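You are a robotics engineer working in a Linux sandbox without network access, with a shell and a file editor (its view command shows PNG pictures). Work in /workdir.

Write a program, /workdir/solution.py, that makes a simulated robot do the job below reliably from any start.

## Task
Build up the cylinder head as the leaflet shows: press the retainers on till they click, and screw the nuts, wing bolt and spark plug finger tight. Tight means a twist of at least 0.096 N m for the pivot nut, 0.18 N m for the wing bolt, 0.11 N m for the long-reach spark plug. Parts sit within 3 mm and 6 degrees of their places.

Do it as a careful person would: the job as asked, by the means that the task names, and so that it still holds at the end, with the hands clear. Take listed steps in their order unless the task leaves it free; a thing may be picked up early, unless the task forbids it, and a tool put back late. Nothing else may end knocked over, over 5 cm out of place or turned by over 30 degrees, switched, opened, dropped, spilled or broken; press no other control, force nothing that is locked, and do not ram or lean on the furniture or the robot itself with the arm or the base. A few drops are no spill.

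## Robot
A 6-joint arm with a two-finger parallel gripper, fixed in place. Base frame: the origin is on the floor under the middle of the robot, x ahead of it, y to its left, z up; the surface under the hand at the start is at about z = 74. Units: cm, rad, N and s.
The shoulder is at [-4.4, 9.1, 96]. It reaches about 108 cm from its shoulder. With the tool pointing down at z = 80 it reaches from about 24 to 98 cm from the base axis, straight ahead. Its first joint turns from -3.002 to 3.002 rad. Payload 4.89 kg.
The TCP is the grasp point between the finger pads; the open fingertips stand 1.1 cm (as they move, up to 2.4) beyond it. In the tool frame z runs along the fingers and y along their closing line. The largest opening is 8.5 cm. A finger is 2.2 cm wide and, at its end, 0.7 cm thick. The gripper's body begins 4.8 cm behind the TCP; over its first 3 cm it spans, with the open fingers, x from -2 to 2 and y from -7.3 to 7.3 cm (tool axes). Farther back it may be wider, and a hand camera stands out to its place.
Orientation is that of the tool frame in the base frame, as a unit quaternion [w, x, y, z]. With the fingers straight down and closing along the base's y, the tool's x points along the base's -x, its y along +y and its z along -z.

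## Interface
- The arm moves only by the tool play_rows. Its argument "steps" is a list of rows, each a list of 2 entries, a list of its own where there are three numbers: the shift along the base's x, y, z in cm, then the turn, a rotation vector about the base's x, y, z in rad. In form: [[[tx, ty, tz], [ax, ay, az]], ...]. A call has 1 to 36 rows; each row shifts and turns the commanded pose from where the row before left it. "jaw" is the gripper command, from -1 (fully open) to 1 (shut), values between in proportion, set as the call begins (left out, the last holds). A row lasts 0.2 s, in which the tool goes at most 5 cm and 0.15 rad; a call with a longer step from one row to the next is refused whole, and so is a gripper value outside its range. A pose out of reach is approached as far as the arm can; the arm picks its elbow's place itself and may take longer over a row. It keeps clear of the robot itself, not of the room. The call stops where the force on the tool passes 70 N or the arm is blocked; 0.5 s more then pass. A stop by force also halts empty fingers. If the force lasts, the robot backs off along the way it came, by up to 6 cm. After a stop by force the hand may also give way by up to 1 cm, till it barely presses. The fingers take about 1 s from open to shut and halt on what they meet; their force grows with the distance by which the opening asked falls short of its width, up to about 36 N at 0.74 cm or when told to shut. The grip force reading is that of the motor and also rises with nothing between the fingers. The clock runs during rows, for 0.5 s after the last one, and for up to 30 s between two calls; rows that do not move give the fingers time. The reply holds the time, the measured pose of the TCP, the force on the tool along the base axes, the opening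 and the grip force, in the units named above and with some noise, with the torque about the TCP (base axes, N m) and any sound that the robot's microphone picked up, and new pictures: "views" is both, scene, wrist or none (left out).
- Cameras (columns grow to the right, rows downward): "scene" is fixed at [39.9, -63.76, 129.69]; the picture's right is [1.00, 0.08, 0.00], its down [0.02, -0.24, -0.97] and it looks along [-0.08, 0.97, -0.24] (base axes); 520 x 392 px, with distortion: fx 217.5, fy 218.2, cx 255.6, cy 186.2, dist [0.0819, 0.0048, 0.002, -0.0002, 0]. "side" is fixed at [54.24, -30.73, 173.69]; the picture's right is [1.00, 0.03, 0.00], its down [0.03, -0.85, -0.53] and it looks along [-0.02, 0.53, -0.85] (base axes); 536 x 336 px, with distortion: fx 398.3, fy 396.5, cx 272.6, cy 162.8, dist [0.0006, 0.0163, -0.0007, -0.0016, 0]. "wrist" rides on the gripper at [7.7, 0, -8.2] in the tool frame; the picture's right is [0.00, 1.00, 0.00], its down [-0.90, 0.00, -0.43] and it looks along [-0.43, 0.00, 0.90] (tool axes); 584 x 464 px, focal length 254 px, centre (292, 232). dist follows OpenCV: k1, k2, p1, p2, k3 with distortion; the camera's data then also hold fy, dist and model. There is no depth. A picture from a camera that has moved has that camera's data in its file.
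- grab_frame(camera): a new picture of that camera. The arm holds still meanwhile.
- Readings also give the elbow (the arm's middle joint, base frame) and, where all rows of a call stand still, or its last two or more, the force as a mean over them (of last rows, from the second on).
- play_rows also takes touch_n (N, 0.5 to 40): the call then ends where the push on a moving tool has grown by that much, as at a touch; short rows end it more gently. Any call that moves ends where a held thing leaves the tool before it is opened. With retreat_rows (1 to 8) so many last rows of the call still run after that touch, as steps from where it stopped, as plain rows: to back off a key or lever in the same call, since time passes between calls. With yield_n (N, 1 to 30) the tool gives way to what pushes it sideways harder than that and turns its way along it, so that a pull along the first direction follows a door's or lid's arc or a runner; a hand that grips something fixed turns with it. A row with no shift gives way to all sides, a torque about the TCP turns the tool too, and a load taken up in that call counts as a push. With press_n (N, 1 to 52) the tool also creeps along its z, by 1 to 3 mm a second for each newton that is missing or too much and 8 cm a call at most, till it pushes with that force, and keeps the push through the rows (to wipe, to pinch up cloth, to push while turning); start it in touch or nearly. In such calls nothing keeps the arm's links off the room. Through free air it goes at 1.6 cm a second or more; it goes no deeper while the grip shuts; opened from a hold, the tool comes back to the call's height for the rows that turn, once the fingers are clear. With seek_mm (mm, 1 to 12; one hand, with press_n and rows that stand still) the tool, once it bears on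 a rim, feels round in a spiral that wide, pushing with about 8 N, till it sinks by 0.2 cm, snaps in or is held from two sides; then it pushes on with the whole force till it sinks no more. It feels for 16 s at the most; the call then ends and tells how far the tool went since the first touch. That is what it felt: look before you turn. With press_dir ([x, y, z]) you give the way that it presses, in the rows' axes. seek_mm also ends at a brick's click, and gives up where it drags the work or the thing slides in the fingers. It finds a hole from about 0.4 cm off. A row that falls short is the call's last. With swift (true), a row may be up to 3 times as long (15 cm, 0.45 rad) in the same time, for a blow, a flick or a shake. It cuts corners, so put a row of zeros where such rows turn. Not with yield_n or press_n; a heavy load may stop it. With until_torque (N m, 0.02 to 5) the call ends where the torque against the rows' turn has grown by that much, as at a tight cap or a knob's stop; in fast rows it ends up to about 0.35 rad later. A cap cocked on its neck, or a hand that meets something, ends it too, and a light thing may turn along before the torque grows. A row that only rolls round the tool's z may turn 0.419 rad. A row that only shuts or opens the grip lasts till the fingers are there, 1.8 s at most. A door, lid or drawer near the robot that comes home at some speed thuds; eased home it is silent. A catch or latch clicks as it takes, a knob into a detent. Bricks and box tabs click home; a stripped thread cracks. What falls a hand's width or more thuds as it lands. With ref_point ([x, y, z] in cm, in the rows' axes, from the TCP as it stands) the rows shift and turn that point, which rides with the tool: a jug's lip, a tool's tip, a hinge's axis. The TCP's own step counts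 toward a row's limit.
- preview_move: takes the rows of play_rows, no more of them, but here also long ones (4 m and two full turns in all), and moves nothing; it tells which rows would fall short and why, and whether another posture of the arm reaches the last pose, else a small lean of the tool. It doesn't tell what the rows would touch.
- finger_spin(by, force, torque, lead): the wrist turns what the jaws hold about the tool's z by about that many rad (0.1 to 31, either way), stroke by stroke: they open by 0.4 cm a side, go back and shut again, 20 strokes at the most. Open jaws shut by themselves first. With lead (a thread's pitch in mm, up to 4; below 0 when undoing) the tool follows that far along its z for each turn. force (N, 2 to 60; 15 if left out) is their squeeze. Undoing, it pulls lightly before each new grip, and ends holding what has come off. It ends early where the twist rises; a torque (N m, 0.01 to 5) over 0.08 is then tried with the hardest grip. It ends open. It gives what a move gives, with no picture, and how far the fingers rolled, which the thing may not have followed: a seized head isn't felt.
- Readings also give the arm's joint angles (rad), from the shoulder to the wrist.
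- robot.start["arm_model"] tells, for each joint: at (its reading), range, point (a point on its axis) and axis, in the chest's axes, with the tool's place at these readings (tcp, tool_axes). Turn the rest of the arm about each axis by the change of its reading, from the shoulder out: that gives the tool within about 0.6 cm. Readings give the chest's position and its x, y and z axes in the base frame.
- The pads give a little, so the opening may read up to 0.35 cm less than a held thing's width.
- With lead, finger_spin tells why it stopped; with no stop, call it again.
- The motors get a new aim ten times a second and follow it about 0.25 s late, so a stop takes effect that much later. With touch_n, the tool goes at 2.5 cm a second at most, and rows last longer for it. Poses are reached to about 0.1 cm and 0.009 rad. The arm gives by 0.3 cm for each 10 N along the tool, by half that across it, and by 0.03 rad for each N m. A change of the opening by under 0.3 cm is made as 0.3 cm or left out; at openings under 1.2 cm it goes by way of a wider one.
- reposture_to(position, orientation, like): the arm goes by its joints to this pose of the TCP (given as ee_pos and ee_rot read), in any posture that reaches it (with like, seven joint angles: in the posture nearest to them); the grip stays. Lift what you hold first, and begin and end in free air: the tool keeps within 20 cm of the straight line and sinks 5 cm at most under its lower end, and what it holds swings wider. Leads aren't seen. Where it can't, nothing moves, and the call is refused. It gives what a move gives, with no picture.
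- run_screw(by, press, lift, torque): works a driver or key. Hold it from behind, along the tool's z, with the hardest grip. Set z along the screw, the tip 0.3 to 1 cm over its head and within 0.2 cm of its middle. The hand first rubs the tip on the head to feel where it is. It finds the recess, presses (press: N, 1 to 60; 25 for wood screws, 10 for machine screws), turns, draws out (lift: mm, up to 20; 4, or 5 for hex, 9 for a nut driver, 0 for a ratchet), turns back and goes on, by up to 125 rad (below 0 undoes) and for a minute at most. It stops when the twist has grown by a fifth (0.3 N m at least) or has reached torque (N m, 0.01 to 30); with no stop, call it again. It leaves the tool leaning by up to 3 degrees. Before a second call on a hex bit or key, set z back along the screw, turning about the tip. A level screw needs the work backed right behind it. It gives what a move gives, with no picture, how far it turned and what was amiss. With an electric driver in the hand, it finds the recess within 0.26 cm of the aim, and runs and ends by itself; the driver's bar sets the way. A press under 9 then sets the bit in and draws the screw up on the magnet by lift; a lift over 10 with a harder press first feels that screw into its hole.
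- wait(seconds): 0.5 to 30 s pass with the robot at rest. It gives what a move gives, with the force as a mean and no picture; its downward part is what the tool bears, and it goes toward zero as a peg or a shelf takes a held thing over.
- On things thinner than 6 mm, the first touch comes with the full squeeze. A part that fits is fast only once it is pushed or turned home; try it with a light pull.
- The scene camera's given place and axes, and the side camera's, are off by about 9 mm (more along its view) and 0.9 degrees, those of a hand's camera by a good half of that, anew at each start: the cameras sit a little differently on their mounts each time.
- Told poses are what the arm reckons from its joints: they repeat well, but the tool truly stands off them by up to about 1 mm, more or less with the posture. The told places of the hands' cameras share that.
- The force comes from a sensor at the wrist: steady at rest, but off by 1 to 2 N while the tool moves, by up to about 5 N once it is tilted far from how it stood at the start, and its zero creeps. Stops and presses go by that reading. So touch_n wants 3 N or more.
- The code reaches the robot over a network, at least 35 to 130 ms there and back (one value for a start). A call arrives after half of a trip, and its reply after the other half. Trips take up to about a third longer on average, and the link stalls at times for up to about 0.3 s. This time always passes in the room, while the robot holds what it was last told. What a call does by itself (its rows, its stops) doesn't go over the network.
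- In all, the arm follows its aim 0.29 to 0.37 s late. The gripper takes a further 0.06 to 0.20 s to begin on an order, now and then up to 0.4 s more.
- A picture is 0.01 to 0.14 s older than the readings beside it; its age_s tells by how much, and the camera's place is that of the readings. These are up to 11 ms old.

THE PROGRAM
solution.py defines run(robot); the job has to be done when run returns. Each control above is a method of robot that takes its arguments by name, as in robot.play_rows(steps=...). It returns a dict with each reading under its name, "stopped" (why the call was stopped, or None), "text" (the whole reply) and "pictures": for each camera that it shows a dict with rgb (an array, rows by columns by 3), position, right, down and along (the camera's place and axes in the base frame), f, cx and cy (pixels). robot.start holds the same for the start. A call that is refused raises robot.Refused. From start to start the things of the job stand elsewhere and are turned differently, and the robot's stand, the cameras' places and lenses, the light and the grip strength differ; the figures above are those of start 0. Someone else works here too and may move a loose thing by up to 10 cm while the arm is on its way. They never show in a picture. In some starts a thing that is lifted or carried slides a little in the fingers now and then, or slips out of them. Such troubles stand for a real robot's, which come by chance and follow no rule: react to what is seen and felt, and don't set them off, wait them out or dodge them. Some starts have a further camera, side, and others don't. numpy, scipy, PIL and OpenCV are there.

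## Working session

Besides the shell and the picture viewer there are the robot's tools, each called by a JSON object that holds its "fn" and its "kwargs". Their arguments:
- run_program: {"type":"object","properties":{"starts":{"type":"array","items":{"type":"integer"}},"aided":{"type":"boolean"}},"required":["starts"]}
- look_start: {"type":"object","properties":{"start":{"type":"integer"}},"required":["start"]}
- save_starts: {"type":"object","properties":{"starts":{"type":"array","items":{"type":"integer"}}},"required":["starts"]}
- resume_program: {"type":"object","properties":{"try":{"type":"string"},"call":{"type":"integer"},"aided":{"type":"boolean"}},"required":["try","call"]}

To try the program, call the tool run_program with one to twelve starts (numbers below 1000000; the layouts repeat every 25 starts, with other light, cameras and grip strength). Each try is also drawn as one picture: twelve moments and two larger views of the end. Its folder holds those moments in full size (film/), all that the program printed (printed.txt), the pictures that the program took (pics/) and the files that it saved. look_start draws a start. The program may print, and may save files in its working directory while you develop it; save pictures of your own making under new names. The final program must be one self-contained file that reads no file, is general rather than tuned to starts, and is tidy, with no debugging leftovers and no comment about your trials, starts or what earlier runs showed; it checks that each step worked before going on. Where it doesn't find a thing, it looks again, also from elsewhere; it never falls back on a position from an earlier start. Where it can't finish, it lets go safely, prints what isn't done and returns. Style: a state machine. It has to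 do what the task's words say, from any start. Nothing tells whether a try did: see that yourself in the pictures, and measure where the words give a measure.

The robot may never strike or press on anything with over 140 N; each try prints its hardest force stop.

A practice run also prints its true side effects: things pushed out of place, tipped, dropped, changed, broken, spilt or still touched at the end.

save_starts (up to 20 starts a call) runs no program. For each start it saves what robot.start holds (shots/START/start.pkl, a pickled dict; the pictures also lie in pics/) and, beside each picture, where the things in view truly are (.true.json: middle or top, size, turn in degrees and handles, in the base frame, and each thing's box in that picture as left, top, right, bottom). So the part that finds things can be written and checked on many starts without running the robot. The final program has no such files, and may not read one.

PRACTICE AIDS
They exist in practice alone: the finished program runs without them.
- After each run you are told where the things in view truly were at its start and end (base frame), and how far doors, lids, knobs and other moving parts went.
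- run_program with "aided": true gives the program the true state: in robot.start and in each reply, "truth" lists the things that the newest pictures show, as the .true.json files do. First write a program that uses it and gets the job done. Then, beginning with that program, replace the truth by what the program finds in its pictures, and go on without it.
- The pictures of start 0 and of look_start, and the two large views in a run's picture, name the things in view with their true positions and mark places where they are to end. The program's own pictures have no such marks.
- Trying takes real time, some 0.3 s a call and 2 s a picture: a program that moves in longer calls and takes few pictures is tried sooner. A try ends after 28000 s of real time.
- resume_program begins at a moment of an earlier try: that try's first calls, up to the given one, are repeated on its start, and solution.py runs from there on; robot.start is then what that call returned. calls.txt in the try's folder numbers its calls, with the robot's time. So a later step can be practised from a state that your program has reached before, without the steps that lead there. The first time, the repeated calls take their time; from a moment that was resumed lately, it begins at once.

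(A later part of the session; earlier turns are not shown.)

```bash
cd /workdir && wc -l src/* && cat dev/build.sh && cat src/60_job.py
```

```text
   130 src/10_geometry.py
   188 src/20_arm.py
   321 src/30_bench.py
   404 src/40_planner.py
   278 src/50_vision.py
   114 src/55_search.py
   111 src/57_change.py
   223 src/58_eyes.py
   639 src/60_job.py
  2408 total
#!/bin/bash
# build.sh final | build.sh [kind,kind,...] [drop kinds] [chance] [late]
cd /workdir
if [ "$1" = final ]; then cat src/[1-9]*.py > solution.py; else (cat src/[1-9]*.py dev/aidlib.py; echo "ONLY='$1'.split(',') if '$1' else None"; cat dev/log.py; if [ -n "$2" ]; then echo "DROP='$2'; CHANCE=${3:-1}; LATE=${4:-0}; REPEAT=${5:-1}"; cat dev/drop.py; fi) > solution.py; fi
python -c "import ast;ast.parse(open('solution.py').read())" && python -m pyflakes solution.py 2>/dev/null | head; wc -l solution.py


# ---------------------------------------------------------------------------------------------
# The job
# ---------------------------------------------------------------------------------------------

TABLE_GUESS = 74.0
ANY_WAY = 15 * DEG
STROKE_END = 2.7
# Where a part is tried, along the fingers' closing line and across it, till it finds its way in.
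PROBES = [(0, 0), (0, 0.16), (0, -0.16), (0.14, 0), (-0.14, 0), (0, 0.33), (0, -0.33),
          (0.16, 0.2), (-0.16, -0.2), (0.16, -0.2), (-0.16, 0.2), (0, 0.5), (0, -0.5)]
MOST_SETBACKS = 16


class Step:
    """A part and its place on the head. Its foot clears everything at 'clear', has to find its way
    in at 'entry', comes to rest at 'rests' (or up to 'slack' higher) and is home at 'ends'."""

    def __init__(self, kind, at, clear, entry, rests, slack, ends, period=ANY_WAY):
        self.kind, self.at, self.period = kind, at, period
        self.clear, self.entry, self.rests, self.slack, self.ends = clear, entry, rests, slack, ends


STEPS = (
    [Step("spring", (VALVE_X, y), STUD_TOP, 13.5, 10.03, 2.0, 10.03) for y in SIDES]
    + [Step("retainer", (VALVE_X, y), STUD_TOP, 13.5, 12.2, 0.7, 12.13) for y in SIDES]
    + [Step("rod", (SOCKET_X, y), STUD_TOP, 10.6, 3.45, 3.0, 3.45) for y in SIDES]
    + [Step("rocker", (0, y), STUD_TOP, STUD_TOP, 13.6, 1.2, 13.6, FULL) for y in SIDES]
    + [Step("nut", (0, y), STUD_TOP, STUD_TOP, 15.65, 0.5, 15.0) for y in SIDES]
    + [Step("gasket", (0, 0), 16.3, 11.0, 10.9, 0.5, 10.03, np.pi),
       Step("cover", (0, 0), 16.3, 10.9, 10.3, 0.28, 10.3, np.pi),
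       Step("bolt", (0, 0), 18.4, 18.4, 11.4, 0.4, 10.75),
       Step("plug", PLUG_HOLE, 8.5, 8.5, 7.15, 0.6, 6.55)])
LARGE = ("head", "rack", "cover", "gasket")


class Wrench:
    """How the fingers turn a threaded part: their tips' height over the table, the part's width
    there, their opening between strokes, the turn of a stroke, the most strokes, the twist to end
    at, the turn after which they fit the part again, their tilt, and how far they follow the part
    down per stroke."""

    def __init__(self, tips, width, opening, stroke, strokes, twist, period=ANY_WAY, tilt=0.0, sink=0.0):
        self.tips, self.width, self.opening = tips, width, opening
        self.stroke, self.strokes, self.twist = stroke, strokes, twist
        self.period, self.tilt, self.sink = period, tilt, sink


# The plug is run down by its insulator and tightened by its hexagon, which is close to the cover.
WRENCHES = {
    "nut": [Wrench(15.3, 1.7, 2.8, 300 * DEG, 13, 0.22, 60 * DEG)],
    "bolt": [Wrench(19.62, 0.4, 4.6, 180 * DEG, 19, 0.34, np.pi, sink=0.06)],
    "plug": [Wrench(12.75, 1.1, 2.1, 305 * DEG, 7, 0.07),
             Wrench(9.5, 2.1, 3.2, 56 * DEG, 6, 0.25, tilt=12 * DEG)],
}
FASTENED = ("retainer", *WRENCHES)

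# Where the camera looks down from, in the head's frame, and how the hand is turned there.
SURVEY_HEIGHT = 30.0
INSPECTION_HEIGHT = 26.0
OVERVIEW_HEIGHT = 44.0
ALL_ROUND = (-135, -45, 45, 135)
SURVEY_SPOTS = ([(x, y, 0) for x, row in ((-25, (15, -15, -40)), (-5, (-40, -15, 15)), (12, (15, -15, -40)))
                 for y in row]
                + [(10, -50, 90), (10, -28, 90), (10, -8, 90), (10, 18, -90),
                   (-15, 18, -90), (-15, -8, -90), (-15, -28, -90), (-15, -48, 90)])
HEAD_SPOTS = [(-14, -2, 0), (0, 14, -90), (13, 3, -135), (13, -7, 135), (0, -19, 90)]
OUTER_SPOTS = [(-45, 25, 0), (-45, -15, 0), (-45, -55, 0), (-10, -68, 45), (-10, 42, -45)]
WORK_AREA = ((-3, -15, 0), 52)


class State(enum.Enum):
    ORIENT = enum.auto()
    SURVEY = enum.auto()
    CHOOSE = enum.auto()
    SEARCH = enum.auto()
    EXAMINE = enum.auto()
    LOOK = enum.auto()
    ALIGN = enum.auto()
    FETCH = enum.auto()
    PUT = enum.auto()
    FASTEN = enum.auto()
    CHECK = enum.auto()
    RECOVER = enum.auto()
    SET_DOWN = enum.auto()
    FINISH = enum.auto()


class Job:
    """The state machine. Each state is the method of its name, and gives the next state."""

    def __init__(self, robot):
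        self.arm = Arm(robot)
        self.bench = Bench(TABLE_GUESS)
        self.planner = Planner(self.arm, self.bench)
        self.eyes = Eyes(self.arm, self.bench)
        self.steps = list(STEPS)
        self.views, self.bench_record, self.head_record = [], [], []
        self.part = self.grasp = self.place = self.held = self.lost = None
        self.setback, self.jolted = None, False
        self.setbacks = self.fumbles = self.times_fast = 0
        self.resume = State.ORIENT

    def run(self):
        """Goes from state to state. A fit or a plan that breaks down on odd data counts as a setback, too."""
        state = State.ORIENT
        while state is not State.FINISH:
            try:
                state = getattr(self, state.name.lower())()
            except (Setback, ValueError, LookupError) as setback:
                self.setback, self.setbacks = setback, self.setbacks + 1
                state = State.RECOVER if self.setbacks < MOST_SETBACKS + 3 else State.FINISH
        self.finish()

    # ----- Moving and looking -----

    def travel(self, goal, opening=MAX_OPENING):
        self.arm.play(self.planner.route(goal, opening), rest=1, jaw=self.arm.jaw(opening))

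    def carry(self, goal):
        load = apply(self.held, self.part.points())
        self.arm.play(self.planner.route(goal, self.arm.width, [self.part], load), rest=1)

    def look_from(self, pose, opening=MAX_OPENING):
        self.travel(pose, opening)
        return self.eyes.snap()

    def look_from_all(self, poses):
        """Views from those of the poses that there is a way to."""
        views = []
        for pose in poses:
            with contextlib.suppress(NoWay):
                views.append(self.look_from(pose))
        if not views:
            raise Setback("there is no room to look from")
        return views

    def over(self, part):
        """The point from where the camera sees a part well."""
        return np.r_[part.middle[:2], part.top + 15 + 0.8 * part.shape.radius]

    def tour(self, origin, spots):
        """Views from over those of the spots that the camera can get to."""
        yaw = azimuth(origin[:3, 0])
        return self.look_from_all(
            self.planner.viewpoint(apply(origin, (x, y, SURVEY_HEIGHT)), yaw + turn * DEG) for x, y, turn in spots)

    def look_round(self, point, rolls):
        """Views with the hand straight over a point and the camera on several sides of it."""
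        straight = self.arm.kinematics.solve([frame(hand(0), point)])[2][0]
        rolls = sorted(rolls, reverse=self.arm.roll > 0)
        return self.look_from_all(frame(hand(straight - roll * DEG), point) for roll in rolls)

    def circle(self, point, aside):
        """Views with the camera on several sides of a point, looking in."""
        yaws = azimuth(point) + np.array(sorted(ALL_ROUND, reverse=self.arm.roll < 0)) * DEG
        return self.look_from_all(self.planner.viewpoint(point - aside * heading(yaw), yaw) for yaw in yaws)

    def record(self, views):
        """The views, each with the things as they stand in it."""
        stock = [Thing(thing.kind, thing.pose) for thing in self.bench.things]
        return [(view, stock) for view in views]

    def missing(self):
        """The kinds of the things that the job needs and whose places are not known."""
        needed = collections.Counter([step.kind for step in STEPS] + ["head", "rack"])
        return list((needed - collections.Counter(thing.kind for thing in self.bench.things)).elements())

    def take_stock(self, kinds, views, centre, half, fallen=True):
        """Adds to the bench those things of the kinds that the views show."""
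        bench, eyes = self.bench, self.eyes
        eyes.find([kind for kind in kinds if kind in LARGE], views, centre, half, 0.35, fallen)
        if bench.all("gasket") and not bench.all("stand"):
            bench.things.append(Thing("stand", shifted(bench.all("gasket")[0].pose, -STAND_HEIGHT * UP)))
        for kind in SHAFTS:
            for place in self.rack_holes(kind):
                if kind in kinds and kind in self.missing():
                    eyes.find_at(Thing(kind, place.pose), views)
        small = [kind for kind in self.missing() if kind in kinds and kind not in LARGE]
        eyes.find(small, views, centre, half, 0.18, fallen)

    def sight_head(self, centre, half):
        """Clears the bench, and tells whether the views so far show the head."""
        self.bench.things = []
        self.bench.table = calibrate(self.eyes.camera, self.views) or TABLE_GUESS
        return bool(self.eyes.find(["head"], self.views, centre, half, 0.4))

    def feel_table(self):
        """Touches the table lightly, as pictures leave its height open by a centimetre or so.
        Two spots have to agree, for something may have been put down on one of them."""
        rises = []
        for spot in self.planner.free_spots(2.0, self.arm.pose[:3, 3]):
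            touching = frame(hand(azimuth(spot)), spot + fingertip(1.0) * UP)
            self.travel(shifted(touching, 7 * UP), 1.0)
            if self.arm.feel(shifted(touching, (min(rises, default=2.2) + 0.8) * UP), 0.4):
                self.arm.slide(APPROACH * UP)
                continue
            if self.arm.feel(shifted(touching, -3 * UP)):
                rises.append(self.arm.pose[2, 3] - touching[2, 3])
            self.arm.slide(APPROACH * UP)
            lowest = sorted(rises)[:2]
            if len(lowest) == 2 and lowest[1] - lowest[0] < 0.2:
                self.eyes.raise_bench(np.mean(lowest))
                return
        raise Setback("the table is not where the pictures show it")

    # ----- Places -----

    def seat(self):
        """The place of the present step's part."""
        step = self.steps[0]
        pose = self.bench.head.pose @ level(*step.at, step.rests)
        if step.kind == "bolt":
            pose[:2, 3] = apply(self.bench.all("cover")[0].pose, (0, 0, 8))[:2]
        return Place("seat", pose, step.period, step.clear - step.rests, step.entry - step.rests, step.slack)

    def rack_holes(self, kind):
        """The rack's free holes for a part of that kind."""
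        foot = 1.1 if kind == "plug" else 0.0
        poses = [rack.pose @ level(*at, foot) for rack in self.bench.all("rack") for at in RACK_HOLES.get(kind, ())]
        return [Place("rack", pose, ANY_WAY, 3 - foot, 3 - foot, 0.8) for pose in poses
                if all(gap(pose, other.pose) > 0.6 or not other.upright for other in self.bench.all(kind))]

    def plan(self):
        """Chooses a grasp, and where to bring the part with it: to its seat if that can be done,
        else into the rack or to a spot on the table from where it can."""
        planner, part = self.planner, self.part
        goals = [self.seat()] + ([] if part.upright else self.rack_holes(part.kind))
        found = planner.choose(part, planner.easy_grasps(part), goals)
        for least in (LEAST_ROOM, BRUSHING):
            grasps = [] if found else planner.grasps(part, False, least)
            found = (found or planner.choose_rest(part, grasps[:4], goals) or planner.choose_rest(part, grasps, goals)
                     or planner.choose(part, planner.grasps(part, True, least), goals)
                     or planner.choose_rest(part, grasps, goals, righting=False))
        if found is None:
            raise Setback(f"the {NAMES[part.kind]} cannot be taken where it is")
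        self.grasp, self.place = found

    # ----- States -----

    def orient(self):
        """Looks over the bench from high up till it has found the head and the leaflet behind it."""
        arm, bench, eyes = self.arm, self.bench, self.eyes
        first, height = azimuth(arm.pose[:3, 3]), max(arm.pose[2, 3], TABLE_GUESS + 38)
        further = sorted(np.arange(-60, 61, 30) * DEG, key=lambda bearing: abs(bearing - first))
        self.views = [eyes.snap()]
        for bearing in [first] + further[1:]:
            side = -DEG if bearing > 0 else DEG
            self.views += [self.look_from(frame(hand(bearing + side * yaw),
                                                radius * heading(bearing + side * aside) + height * UP))
                           for radius, aside, yaw in ((55, 0, 0), (70, 10, 60))]
            if not self.sight_head(65 * heading(bearing), 50):
                continue
            self.views += self.circle(np.r_[bench.head.middle[:2], height + 8], 12)
            centre = bench.head.middle
            if self.sight_head(centre, 25) and eyes.find(["leaflet"], self.views, centre, 60, 0.7):
                head, leaflet = bench.things
                if min(np.dot([leaflet.pose[:3, 0], unit(leaflet.middle - centre)], head.pose[:3, 0])) > 0.3:
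                    return State.SURVEY
        raise Setback("the cylinder head was not found")

    def survey(self):
        """Looks at the whole work area, learns how the camera sits, and finds all things."""
        bench, eyes = self.bench, self.eyes
        head, leaflet = bench.things
        views = self.tour(head.pose, SURVEY_SPOTS)
        close = self.look_round(apply(head.pose, (0, 0, STUD_TOP + 6)), ALL_ROUND)
        table = calibrate(eyes.camera, self.views + views + close) or bench.table
        leaflet.pose, bench.table = shifted(leaflet.pose, (table - bench.table) * UP), table
        eyes.settle(leaflet, eyes.best_views(leaflet, self.views + views), 1.0)
        self.views, bench.things = [], [leaflet]
        self.take_stock(self.missing(), views + close, apply(head.pose, WORK_AREA[0]), WORK_AREA[1], False)
        if not bench.all("head"):
            raise Setback("the cylinder head was not found")
        eyes.settle(bench.head, close, 0.1)
        bench.outline_area()
        self.feel_table()
        self.bench_record = self.record(views)
        self.head_record = self.record(self.look_round(apply(head.pose, INSPECTION_HEIGHT * UP), ALL_ROUND))
        self.resume, self.setbacks = State.CHOOSE, 0
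        return State.SEARCH if self.missing() else State.CHOOSE

    def choose(self):
        """Takes the nearest part for the leaflet's next step."""
        self.resume = State.CHOOSE
        if not self.steps or self.setbacks >= MOST_SETBACKS:
< truncated lines 304-377 >
...dle)
        latest = self.views + [view for view, _ in self.head_record]
        if not self.setbacks and any(eyes.misses(cover, latest) for cover in self.bench.loose("cover")):
            self.setbacks += 1
            return State.SEARCH
        return State.FETCH

    def align(self):
        """A falling part may have knocked a rocker round. Before the cover hides it, the fingers
        close on its cup end to turn it back."""
        arm, bench = self.arm, self.bench
        self.jolted, self.resume = False, State.LOOK
        views = self.look_round(apply(bench.head.pose, INSPECTION_HEIGHT * UP), ALL_ROUND)
        for rocker in bench.all("rocker"):
            goal = rocker.pose
            seen = self.eyes.inspect(rocker, views, [goal @ level(0, 0, 0, turn * DEG) for turn in (0, -7, 7)])
            turn, rocker.pose = rotvec(rocker.pose[:3, :3] @ goal[:3, :3].T)[2], goal
            if seen > 0.35 and abs(turn) > 3 * DEG:
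                poses = [frame(hand(azimuth(side * goal[:3, 0])), apply(goal, (SOCKET_X, 0, 0.6 + fingertip(1.5))))
                         for side in (1, -1)]
                pose = poses[abs(arm.kinematics.solve(poses)[2]).argmin()]
                self.travel(shifted(pose, APPROACH * UP), 3.2)
                if not (arm.feel(shifted(pose, UP), 0.4) or arm.feel(pose, 0.15)):
                    arm.set_jaws(0)
                self.jolted = self.setbacks < MOST_SETBACKS / 2
                raise Setback("a rocker arm stands askew")
        return State.LOOK

    def fetch(self):
        """Looks at the part from close by till the hand stands right for it, grips it and lifts it.
        The fingertips stay on the ground for the gasket, which is so thin that they would ride over it."""
        arm, part, self.resume = self.arm, self.part, State.EXAMINE
        self.bench.unseen = []
        if self.jolted and part.kind == "cover" and part.upright and not part.askew:
            return State.ALIGN
        for looks in itertools.count():
            self.plan()
            ready = shifted(self.grasp.pose, APPROACH * UP)
            if looks == 3 or looks and len(line(arm.pose, ready, 0.7)) <= 2:
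                break
            self.views.append(self.look_from(ready, self.grasp.opening))
            if not self.eyes.confirm(part, self.views):
                raise Setback(f"the {NAMES[part.kind]} is not as it seemed")
        grasp = self.grasp
        self.travel(ready, grasp.opening)
        if arm.feel(shifted(grasp.pose, UP), 0.4) or arm.feel(grasp.pose, 0.15):
            if arm.pose[2, 3] > grasp.pose[2, 3] + max(0.25, grasp.depth - 0.45):
                raise Setback(f"the fingers met something beside the {NAMES[part.kind]}")
            if part.kind != "gasket":
                arm.slide(0.12 * UP)
        arm.set_jaws(0)
        if not max(0.2, grasp.hold.width - 0.4) < arm.width < grasp.hold.width + 0.3:
            raise Setback(f"the fingers did not close on the {NAMES[part.kind]}")
        self.held, self.fumbles = grasp.centred(inverse(arm.pose) @ part.pose), 0
        self.lift()
        return State.PUT if self.planner.placements(part, grasp, self.held, self.place, 0.0) else State.SET_DOWN

    def lift(self):
        """Takes up the gripped part; if it catches on something, goes back and tries another way."""
        arm, start, tried = self.arm, self.arm.pose, []
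        for shift in self.planner.lifts(self.part, self.held):
            if len(tried) < 4 and all(unit(shift) @ unit(other) < 0.85 for other in tried):
                if not arm.go(shifted(start, shift), 0.5, touch_n=15):
                    return
                arm.go(start, 0.5, touch_n=15)
                tried.append(shift)
        self.held = None
        raise Setback(f"the {NAMES[self.part.kind]} is caught")

    def put(self):
        """Carries the part over its place, lowers it in, and lets go unless it is to be turned."""
        arm, part, place = self.arm, self.part, self.place
        pose = self.planner.placements(part, self.grasp, self.held, place, -np.inf)[0]
        self.carry(shifted(pose, (place.clear + HOVER) * UP) @ inverse(self.held))
        arm.sounds = []
        self.insert(pose)
        part.pose = shifted(pose, -LET_GO * UP) if place.name == "table" else pose
        if place.name == "seat" and part.kind in ("nut", "plug") and self.grasp.hold.fits == "upright":
            self.start_thread()
        self.held, self.setback, self.times_fast, part.askew = None, None, 0, False
        arm.set_jaws(self.grasp.release)
        arm.slide(-RETREAT * arm.pose[:3, 2], 0.7)
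        self.setbacks += place.name == "table"
        if self.setbacks >= MOST_SETBACKS:
            return State.FINISH
        if place.name == "seat":
            return State.FASTEN if part.kind in FASTENED else State.CHECK
        return State.LOOK if place.name == "rack" else State.EXAMINE

    def insert(self, pose):
        """Lowers the held part to the pose; where it meets a rim, tries again a little aside."""
        arm, height = self.arm, self.place.entry
        self.held = self.eyes.in_hand(self.part, self.held, self.grasp.hold, isinstance(self.setback, Missed))
        axes = rot(azimuth(arm.pose[:3, 1]) * UP)
        for along, across in PROBES:
            tool = shifted(pose, axes @ (along, across, 0)) @ inverse(self.held)
            if not any(arm.feel(shifted(tool, (height + rise) * UP), rise / 2 + 0.05) for rise in (0.7, 0.3)):
                arm.feel(shifted(tool, -0.6 * UP), force=TOUCH if self.place.name == "table" else FIRM_TOUCH)
            if arm.width < 0.15:
                raise Slip("the part slipped out of the fingers")
            height = (arm.pose @ self.held)[2, 3] - pose[2, 3]
            if height < self.place.slack:
                return
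            arm.slide(0.9 * UP, 0.3)
        raise Missed(f"the {NAMES[self.part.kind]} did not go into its place")

    def start_thread(self):
        """Turns the held part back and then on, under a light push, till a pull no longer lifts it."""
        arm = self.arm
        for _ in range(3):
            yaw = azimuth(arm.pose[:3, 0])
            for end in (-STROKE_END, STROKE_END):
                arm.turn(end - arm.roll, arm.pose[:3, 3], 0.3, press_n=TOUCH)
            self.part.pose = self.part.pose @ level(0, 0, 0, azimuth(arm.pose[:3, 0]) - yaw)
            if arm.feel(shifted(arm.pose, 0.9 * UP)):
                return
            arm.feel(shifted(arm.pose, -1.4 * UP))
        raise Missed(f"the {NAMES[self.part.kind]} does not take its thread")

    def fasten(self):
        """Presses a retainer home, or screws a threaded part down."""
        times, self.times_fast, self.resume = self.times_fast, 0, State.CHECK
        if self.part.kind == "retainer":
            fast = self.press()
        else:
            fast = [self.screw(wrench) for wrench in WRENCHES[self.part.kind]][-1]
        self.times_fast = times + 1 if fast else 0
        return State.CHECK

    def press(self):
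        """Pushes the retainer down its stem with the fingertips. Tells whether it clicked."""
        arm = self.arm
        top = self.part.pose[:3, 3] + 1.07 * UP
        touching = frame(hand(tilt_and_yaw(arm.pose)[1]), top + fingertip(1.1) * UP)
        arm.set_jaws(1.1)
        arm.go(shifted(touching, 1.2 * UP))
        unloaded = arm.force[2]
        arm.feel(shifted(touching, -0.5 * UP))
        while (not arm.heard("snap") and abs(arm.force[2] - unloaded) < 52
               and arm.pose[2, 3] > touching[2, 3] - 0.8):
            arm.slide(-0.25 * UP, 0.13, rest=2)
        arm.slide(6 * UP, 0.7)
        return arm.heard("snap")

    def wrench_pose(self, wrench):
        """The tool pose at which a stroke begins."""
        pose = self.part.pose
        tips = np.r_[pose[:2, 3], self.bench.table + wrench.tips]
        if wrench.tilt:
            rotation = hand(azimuth(self.bench.head.pose[:3, 1]) + wrench.stroke / 2, -wrench.tilt)
            return frame(rotation, tips + 0.55 * UP - 1.9 * rotation[:, 2])
        origin = tips + fingertip(2.0) * UP
        yaws = azimuth(pose[:3, 0]) + np.arange(0, FULL, wrench.period)
        poses = [frame(hand(yaw), origin) for yaw in yaws]
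        rolls = self.arm.kinematics.solve(poses)[2]
        return poses[np.argmin(abs(rolls - (STROKE_END - wrench.stroke)) + 9 * (abs(rolls) > STROKE_END))]

    def screw(self, wrench):
        """Turns the part in strokes. Tells whether it took the wrench's twist."""
        arm, name = self.arm, NAMES[self.part.kind]
        last = self.wrench_pose(wrench)
        rise = max(0, self.part.pose[2, 3] - self.bench.table - self.steps[0].ends) if wrench.sink else 0
        start = shifted(last, rise * UP)
        self.travel(shifted(start, 6 * UP), wrench.opening)
        if arm.feel(shifted(start, UP), 0.3) or arm.feel(start, 0.2):
            raise Setback(f"the fingers did not get round the {name}")
        unloaded = arm.twist(4)
        tight = False
        for _ in range(wrench.strokes):
            arm.set_jaws(0)
            if arm.width < 0.6 * wrench.width:
                raise Setback(f"the {name} is not on its thread")
            tight = self.wind(wrench, wrench.stroke if wrench.tilt else STROKE_END - arm.roll, unloaded)
            arm.set_jaws(wrench.opening)
            if tight:
                break
            rise = max(0, rise - wrench.sink)
            start = shifted(last, rise * UP)
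            arm.turn(-wrench.stroke, self.pivot(wrench), 0.14 if wrench.tilt else 0.4)
            arm.go(start if wrench.tilt else frame(hand(tilt_and_yaw(arm.pose)[1]), start[:3, 3]))
        arm.slide(6 * UP, 0.8)
        return tight

    def pivot(self, wrench):
        return self.part.pose[:3, 3] if wrench.tilt else self.arm.pose[:3, 3]

    def wind(self, wrench, angle, unloaded):
        """One stroke: quickly till the part resists, then bit by bit. Tells whether it is tight."""
        arm, end, careful, twist = self.arm, self.arm.roll + angle, 0, 0.0
        while end - arm.roll > 0.08:
            if not careful:
                step = 0.05 if wrench.tilt else 0.3
                careful = 6 * arm.turn(end - arm.roll, self.pivot(wrench), step, until_torque=0.06)
                continue
            arm.turn(0.035 if twist > wrench.twist / 2 else 0.06, self.pivot(wrench), 0.1)
            before, twist = twist, arm.torque - unloaded
            if min(before, twist) > wrench.twist:
                return True
            careful -= twist < 0.05
        return False

    def check(self):
        """Looks whether the part sits where it should. A loose one that does not is taken off again;
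        one that holds fast is not pulled at, but fastened and looked at twice more."""
        part, step, name = self.part, self.steps[0], NAMES[self.part.kind]
        goal = shifted(part.pose, (self.bench.table + step.ends - part.pose[2, 3]) * UP)
        point = np.r_[part.middle[:2], self.bench.table + INSPECTION_HEIGHT]
        views = self.look_round(point, (-90, 0) if part.kind == "plug" else ALL_ROUND)
        turns = (0, *TWINS.get(part.kind, ())) if part.kind in (*WRENCHES, "rocker") else (0,)
        starts = [goal @ level(0, 0, rise, turn * DEG) for turn in turns for rise in (0, 0.6)]
        if self.eyes.inspect(part, views, starts) < {"rod": 0.15, "plug": 0.25}.get(part.kind, 0.35):
            return self.lose(part.middle)
        offset = part.middle - apply(goal, part.shape.middle)
        turn = rotvec(part.pose[:3, :3] @ goal[:3, :3].T) * [1, 1, part.kind not in WRENCHES]
        in_line = np.hypot(*offset[:2]) < 0.3 and np.linalg.norm(turn) < min(3 + self.setbacks, 5) * DEG
        home = in_line and offset[2] < (0.9 if part.kind == "rod" else 0.4 if part.kind in FASTENED else 0.3)
        if part.kind in FASTENED and (in_line or self.times_fast):
            if self.times_fast < (1 if home else 3):
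                part.pose, self.resume = shifted(part.pose, -offset * [1, 1, 0]), State.FASTEN
                raise Setback(f"the {name} is not fast")
            if not home:
                print(f"The {name} holds fast, but the pictures leave it open whether it is home.")
        elif not home:
            self.resume = State.CHOOSE
            raise Setback(f"the {name} does not sit right")
        if part.kind != "cover":
            part.pose = goal
        part.fitted, self.setbacks, self.bench.mirages = True, 0, []
        self.head_record = self.record(views)
        self.steps.pop(0)
        return State.CHOOSE

    def recover(self):
        """Gets the hand clear after a setback, and takes the step up again."""
        arm = self.arm
        if self.held is None:
            if self.resume is State.EXAMINE and self.grasp:
                self.part.failed_grasps.append(self.grasp.pose)
            arm.set_jaws(max(arm.opening, arm.width + 0.8))
            arm.go(self.planner.way_out(APPROACH), 0.7)
            return self.resume if self.setbacks < MOST_SETBACKS else State.FINISH
        pose = arm.pose @ self.held
        if isinstance(self.setback, Slip):
            self.held = None
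            if self.place.name == "seat" and gap(pose, self.place.pose) < 1.2:
                self.part.pose, self.times_fast, self.resume = self.place.pose, 0, State.CHECK
            else:
                self.resume = self.lose(apply(pose, self.part.shape.middle))
            return State.RECOVER
        rise = self.place.pose[2, 3] + self.place.clear + HOVER - pose[2, 3]
        arm.go(self.planner.way_out(max(2.0, rise)), 0.5)
        self.fumbles += 1
        return State.PUT if self.fumbles == 1 and self.setbacks < MOST_SETBACKS else State.SET_DOWN

    def set_down(self):
        """Chooses a place for a held part that is to be taken afresh, if need be the one it came from."""
        part, planner = self.part, self.planner
        part.pose = self.arm.pose @ self.held
        former = Place("table", shifted(self.grasp.pose @ self.held, LET_GO * UP), FULL, 2.0, 0.6, 1.0)
        places = itertools.chain(self.rack_holes(part.kind), planner.rests(part), planner.rests(part, False))
        self.place = next((place for place in places if planner.fits(part, self.grasp, self.held, place)), former)
        return State.PUT

    def finish(self):
        """Lowers and lets go of a part that is still held, takes the hand clear, and tells what is not done."""
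        arm = self.arm
        if self.steps:
            print(f"Not done, as {self.setback}:", ", ".join(NAMES[step.kind] for step in self.steps))
        if self.held is not None:
            with contextlib.suppress(Setback):
                arm.feel(shifted(arm.pose, (self.bench.table - arm.pose[2, 3]) * UP), 0.3)
            with contextlib.suppress(Setback):
                arm.set_jaws(self.grasp.release)
        with contextlib.suppress(Setback):
            arm.go(self.planner.way_out(max(0, self.bench.table + 34 - arm.pose[2, 3])), 2.0)


def run(robot):
    Job(robot).run()
```

```bash
cd /workdir && sed -n 298,382p src/60_job.py; cat src/20_arm.py
```

```text
        earlier pictures are taken again to see what has changed; cover and gasket show by their hue."""
        bench, eyes, kind = self.bench, self.eyes, self.steps[0].kind
        centre, half = apply(bench.head.pose, WORK_AREA[0]), WORK_AREA[1]
        spot, record, self.resume = self.lost, self.bench_record + self.head_record, State.CHOOSE
        if spot is None:
            spots = SURVEY_SPOTS + HEAD_SPOTS + OUTER_SPOTS * (self.setbacks > 1)
            views = self.tour(bench.head.pose @ level(*(3 * heading(2.4 * self.setbacks))), spots)
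            half += 18 * (self.setbacks > 1)
        else:
            views = self.look_from_all(before.tool for before, _ in record
                                       if self.planner.clearance([before.tool], MAX_OPENING)[0] > 1)
        eyes.review(views)
        known, self.lost = bench.all(kind), None
        if spot is not None:
            self.take_stock([other for other in self.missing() if other != kind], views, centre, half)
        if spot is not None and kind != "cover":
            changes = [Change(*min(record, key=lambda entry: abs(entry[0].tool - view.tool).sum()), view, bench)
                       for view in views]
            eyes.find_askew(kind, changes, spot)
        self.take_stock(self.missing(), views, centre, half)
        if kind in HUE_RANGES and not bench.loose(kind):
            point = bench.head.middle if spot is None else spot
            views = self.circle(np.r_[point[:2], bench.table + OVERVIEW_HEIGHT], 16)
            eyes.find_askew(kind, silhouettes(kind, views), point)
        found = [thing for thing in bench.all(kind) if thing not in known]
        if found:
            self.part = found[0]
            return State.EXAMINE
        if spot is None and not bench.loose(kind):
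            raise Setback(f"the {NAMES[kind]} was not found")
        return State.CHOOSE if spot is None else State.SEARCH

    def examine(self):
        """Looks at a part from all round to see how it lies."""
        part, point = self.part, self.part.middle
        self.resume = State.CHOOSE
        if part.upright and part.kind in SHAFTS and not part.askew:
            return State.LOOK
        views = self.circle(self.over(part), 7)
        if self.eyes.identify(part, views) < 0.28:
            self.bench.mirages.append(point)
            return self.lose(point)
        self.views = views
        return State.FETCH

    def lose(self, point):
        """Gives up the part's place. Till it is found the hand keeps well above the head, where it may lie."""
        bench, part = self.bench, self.part
        bench.things.remove(part)
        if np.hypot(*(point - bench.head.middle)[:2]) < 12 + part.shape.radius:
            cover = Shape([prism(oblong(6, 6.5), 0, STUD_TOP + 1.3 * part.shape.radius)])
            bench.unseen, self.jolted = [Thing("unseen", bench.head.pose, cover)], True
        self.setback, self.setbacks = Setback(f"the {NAMES[part.kind]} is lost"), self.setbacks + 1
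        self.part, self.held, self.lost = None, None, point
        return State.SEARCH if self.setbacks < MOST_SETBACKS else State.FINISH

    def look(self):
        """Looks from above whether the part is still where it was, and so is the cover, which stands
        tall enough to be in the hand's way."""
        part, eyes = self.part, self.eyes
        yaw, aside = azimuth(part.middle), 12 if part.upright and part.kind in SHAFTS else 0
        self.views = [self.look_from(self.planner.viewpoint(self.over(part) - aside * heading(yaw), yaw))]
        if not eyes.confirm(part, self.views):
            return self.lose(part.middle)
        latest = self.views + [view for view, _ in self.head_record]
        if not self.setbacks and any(eyes.misses(cover, latest) for cover in self.bench.loose("cover")):
            self.setbacks += 1
            return State.SEARCH
        return State.FETCH

    def align(self):
        """A falling part may have knocked a rocker round. Before the cover hides it, the fingers
        close on its cup end to turn it back."""
        arm, bench = self.arm, self.bench
        self.jolted, self.resume = False, State.LOOK
        views = self.look_round(apply(bench.head.pose, INSPECTION_HEIGHT * UP), ALL_ROUND)
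        for rocker in bench.all("rocker"):
            goal = rocker.pose
            seen = self.eyes.inspect(rocker, views, [goal @ level(0, 0, 0, turn * DEG) for turn in (0, -7, 7)])
            turn, rocker.pose = rotvec(rocker.pose[:3, :3] @ goal[:3, :3].T)[2], goal
            if seen > 0.35 and abs(turn) > 3 * DEG:
                poses = [frame(hand(azimuth(side * goal[:3, 0])), apply(goal, (SOCKET_X, 0, 0.6 + fingertip(1.5))))
                         for side in (1, -1)]
                pose = poses[abs(arm.kinematics.solve(poses)[2]).argmin()]
                self.travel(shifted(pose, APPROACH * UP), 3.2)


# ---------------------------------------------------------------------------------------------
# The arm
# ---------------------------------------------------------------------------------------------

MAX_OPENING = 8.5
PAD_HALF_WIDTH = 1.1
PAD_THICKNESS = 0.7
ROLL_LIMIT = 2.88
# The upper arm meets the robot's own mast if it leans farther back than this.
BACKWARD_LEAN = 8 * DEG
TOUCH = 4.0
FIRM_TOUCH = 9.0
CAMERA_PLACE = np.array([7.7, 0.0, -8.2])
STILL = [[0.0, 0.0, 0.0], [0.0, 0.0, 0.0]]


def fingertip(opening):
    """How far the fingertips stand beyond the TCP."""
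    return np.interp(opening, [0, 1, 2, 3, 4, 5, 7, 8.5],
                     [2.41, 2.45, 2.44, 2.36, 2.25, 2.10, 1.63, 1.10])


@functools.lru_cache(32)
def hand_balls(opening):
    """Balls (x, y, z, radius) in the tool frame that cover the fingers, the gripper and its camera."""
    tip, half = fingertip(opening), opening / 2
    finger = []
    for back, thickness in ((0, 0.7), (0.7, 1.1), (1.5, 1.1), (2.3, 1.2), (3.1, 1.3), (3.9, 1.7)):
        finger += [(x, half + y, tip - back, 0.0)
                   for x in np.linspace(-PAD_HALF_WIDTH, PAD_HALF_WIDTH, 5) for y in (0, thickness)]
    share = opening / MAX_OPENING
    outer = np.linspace((half + 2.5, tip - 5.1), (5.5 + 0.9 * share, -6.8 - 1.5 * share), 6)
    inner = np.linspace((0.9, half + 0.9, tip - 4.6), (1.35, 1.3, -8.2), 5)
    finger += [(x, y, z, 0.85) for y, z in outer for x in (-0.7, 0.7)]
    finger += [(side * x, y, z, 0.8) for x, y, z in inner for side in (-1, 1)]
    body = ([(0, y, -7.0, 2.3) for y in (-3.6, -1.8, 0, 1.8, 3.6)]
            + [(0, 0, z, 4.45) for z in np.arange(-9.5, -20, -2.0)]
            + [(-3.3, y, z, 2.05) for y in (-1.8, 0, 1.8) for z in (-9.8, -11.5)]
            + [(0, y, z, 2.2) for y in (-3.8, 3.8) for z in (-13, -15.2)]
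            + [(0, 0, z, 5.2) for z in (-21, -24, -27)]
            + [(8.5, 0, -9.7, 3.2), (5.5, 0, -11, 2.4)])
    return np.vstack([finger, np.multiply(finger, [1, -1, 1, 1]), body])


class Kinematics:
    """Closed-form joint angles of the arm in the posture that it starts in."""

    def __init__(self, start):
        model = start["arm_model"]
        origin, axes = np.array(start["chest position"]), np.array(start["chest axes"])
        points = origin + np.array(model["point"]) @ axes
        joint_axes = np.array(model["axis"]) @ axes
        side = joint_axes[1]

        def span(a, b):
            return np.linalg.norm(np.cross(points[a] - points[b], side))

        self.base = points[0]
        self.upper, self.fore = span(3, 1), span(4, 3)
        self.fore_offset = (points[4] - points[0]) @ side
        self.offset = (points[6] - points[0]) @ side
        self.wrist = (points[5] - points[6]) @ joint_axes[5]
        self.tool = (origin + np.array(model["tcp"]) @ axes - points[5]) @ joint_axes[6]

    def solve(self, poses):
        """For each pose: is it well within reach, the first and last joint, and balls on the arm."""
        poses = np.asarray(poses).reshape(-1, 4, 4)
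        across, along = poses[:, :3, 0], poses[:, :3, 2]
        centre = poses[:, :3, 3] - self.tool * along - self.base
        radius = np.maximum(np.hypot(centre[:, 0], centre[:, 1]), self.offset)
        first = np.arctan2(centre[:, 1], centre[:, 0]) - np.arcsin(self.offset / radius)
        out = np.stack([np.cos(first), np.sin(first), 0 * first], 1)
        side = np.cross(UP, out)
        link = unit(np.cross(side, along))
        wrist = centre + self.wrist * link
        forward, height = (wrist * out).sum(1), wrist[:, 2]
        reach = np.hypot(forward, height)
        last = np.arctan2((np.cross(link, across) * along).sum(1), (link * across).sum(1))
        cosine = (self.upper ** 2 + reach ** 2 - self.fore ** 2) / (2 * self.upper * reach)
        lean = (np.arctan2(forward, height) - np.arccos(np.clip(cosine, -1, 1)))[:, None]
        fine = ((reach < self.upper + self.fore - 0.6) & (reach > 19) & (lean[:, 0] > -BACKWARD_LEAN)
                & (abs(last) < ROLL_LIMIT) & (abs((side * along).sum(1)) < 0.9))
        elbow = self.upper * (np.sin(lean) * out + np.cos(lean) * UP) + self.fore_offset * side
        fore_end = wrist + (self.fore_offset - self.offset) * side
        centres = [wrist, wrist + 2.5 * link, (wrist + centre) / 2, centre - 2.5 * link,
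                   (wrist + fore_end) / 2, fore_end - 2 * side]
        centres += [fore_end + share * (elbow - fore_end) for share in (0, 0.15, 0.3, 0.5)]
        return fine, first, last, np.stack(centres, 1) + self.base


class Arm:
    """Plays poses as rows and keeps the newest readings."""

    def __init__(self, robot):
        self.robot = robot
        self.kinematics = Kinematics(robot.start)
        self.sounds = []
        self.read(robot.start)
        self.opening = self.width

    def read(self, reply):
        w, x, y, z = reply["ee_rot"]
        self.reply = reply
        self.pose = frame(Rotation.from_quat([x, y, z, w]).as_matrix(), reply["ee_pos"])
        self.width, self.roll = reply["width"], reply["joint angles"][-1]
        self.torque = reply["torque"][2]
        self.force = np.array(reply.get("mean force", reply["wrist_force"]))
        self.sounds += [text for text in reply.get("text", "").splitlines() if text.startswith("heard")]

    def heard(self, sound):
        return any(sound in text for text in self.sounds)

    def call(self, rows, **options):
        """One call of play_rows. Tells whether it stopped early."""
        try:
            self.read(self.robot.play_rows(steps=rows, **options))
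        except self.robot.Refused as refusal:
            raise Setback(f"a move was refused: {refusal}") from refusal
        stopped = self.reply["stopped"] or ""
        if "left the tool" in stopped:
            raise Slip("the part slipped out of the fingers")
        if "out of reach" in self.reply["text"]:
            raise Setback("a pose was out of reach")
        return bool(stopped)

    def play(self, poses, rest=0, **options):
        """Goes through the poses, one to a row. Tells whether a touch or a twist ended the move."""
        rows, aim = [], self.pose
        for pose in poses:
            shift = np.round(pose[:3, 3] - aim[:3, 3], 2)
            turn = np.round(rotvec(pose[:3, :3] @ aim[:3, :3].T), 4)
            aim = frame(rot(turn) @ aim[:3, :3], aim[:3, 3] + shift)
            rows.append([shift.tolist(), turn.tolist()])
        rows += [STILL] * rest
        for first in range(0, len(rows), 36):
            if self.call(rows[first:first + 36], **options):
                if "touch_n" not in options and "until_torque" not in options:
                    raise Setback("the arm was stopped on its way")
                return True
        return False

    def go(self, pose, step=1.0, **options):
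        return self.play(line(self.pose, pose, step), **options)

    def slide(self, shift, step=1.0, **options):
        return self.go(shifted(self.pose, shift), step, **options)

    def feel(self, pose, step=0.12, force=TOUCH):
        """Creeps toward a pose. Tells whether it touched something on the way."""
        return self.go(pose, step, touch_n=force)

    def turn(self, angle, pivot, step, **options):
        """Turns the tool clockwise about a vertical axis."""
        angles = np.linspace(0, angle, int(abs(angle) / step) + 2)[1:]
        return self.play([turned(self.pose, -part * UP, pivot) for part in angles], **options)

    def rest(self, rows=3, **options):
        self.call([STILL] * rows, **options)

    def jaw(self, opening):
        """The gripper command for an opening."""
        self.opening = float(np.clip(opening, 0, MAX_OPENING))
        return 1 - 2 * self.opening / MAX_OPENING

    def set_jaws(self, opening):
        """Opens or shuts the fingers and waits till they stand still."""
        self.rest(1, jaw=self.jaw(opening))
        for _ in range(4):
            before = self.width
            if abs(before - self.opening) < 0.12:
                return
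            self.rest(1)
            if abs(self.width - before) < 0.06:
                return

    def twist(self, readings):
        """The torque about the vertical, at rest."""
        values = []
        for _ in range(readings):
            self.rest(1)
            values.append(self.torque)
        return np.mean(values)

    def picture(self):
        self.rest(1, views="wrist")
        return self.reply["pictures"]["wrist"]
```

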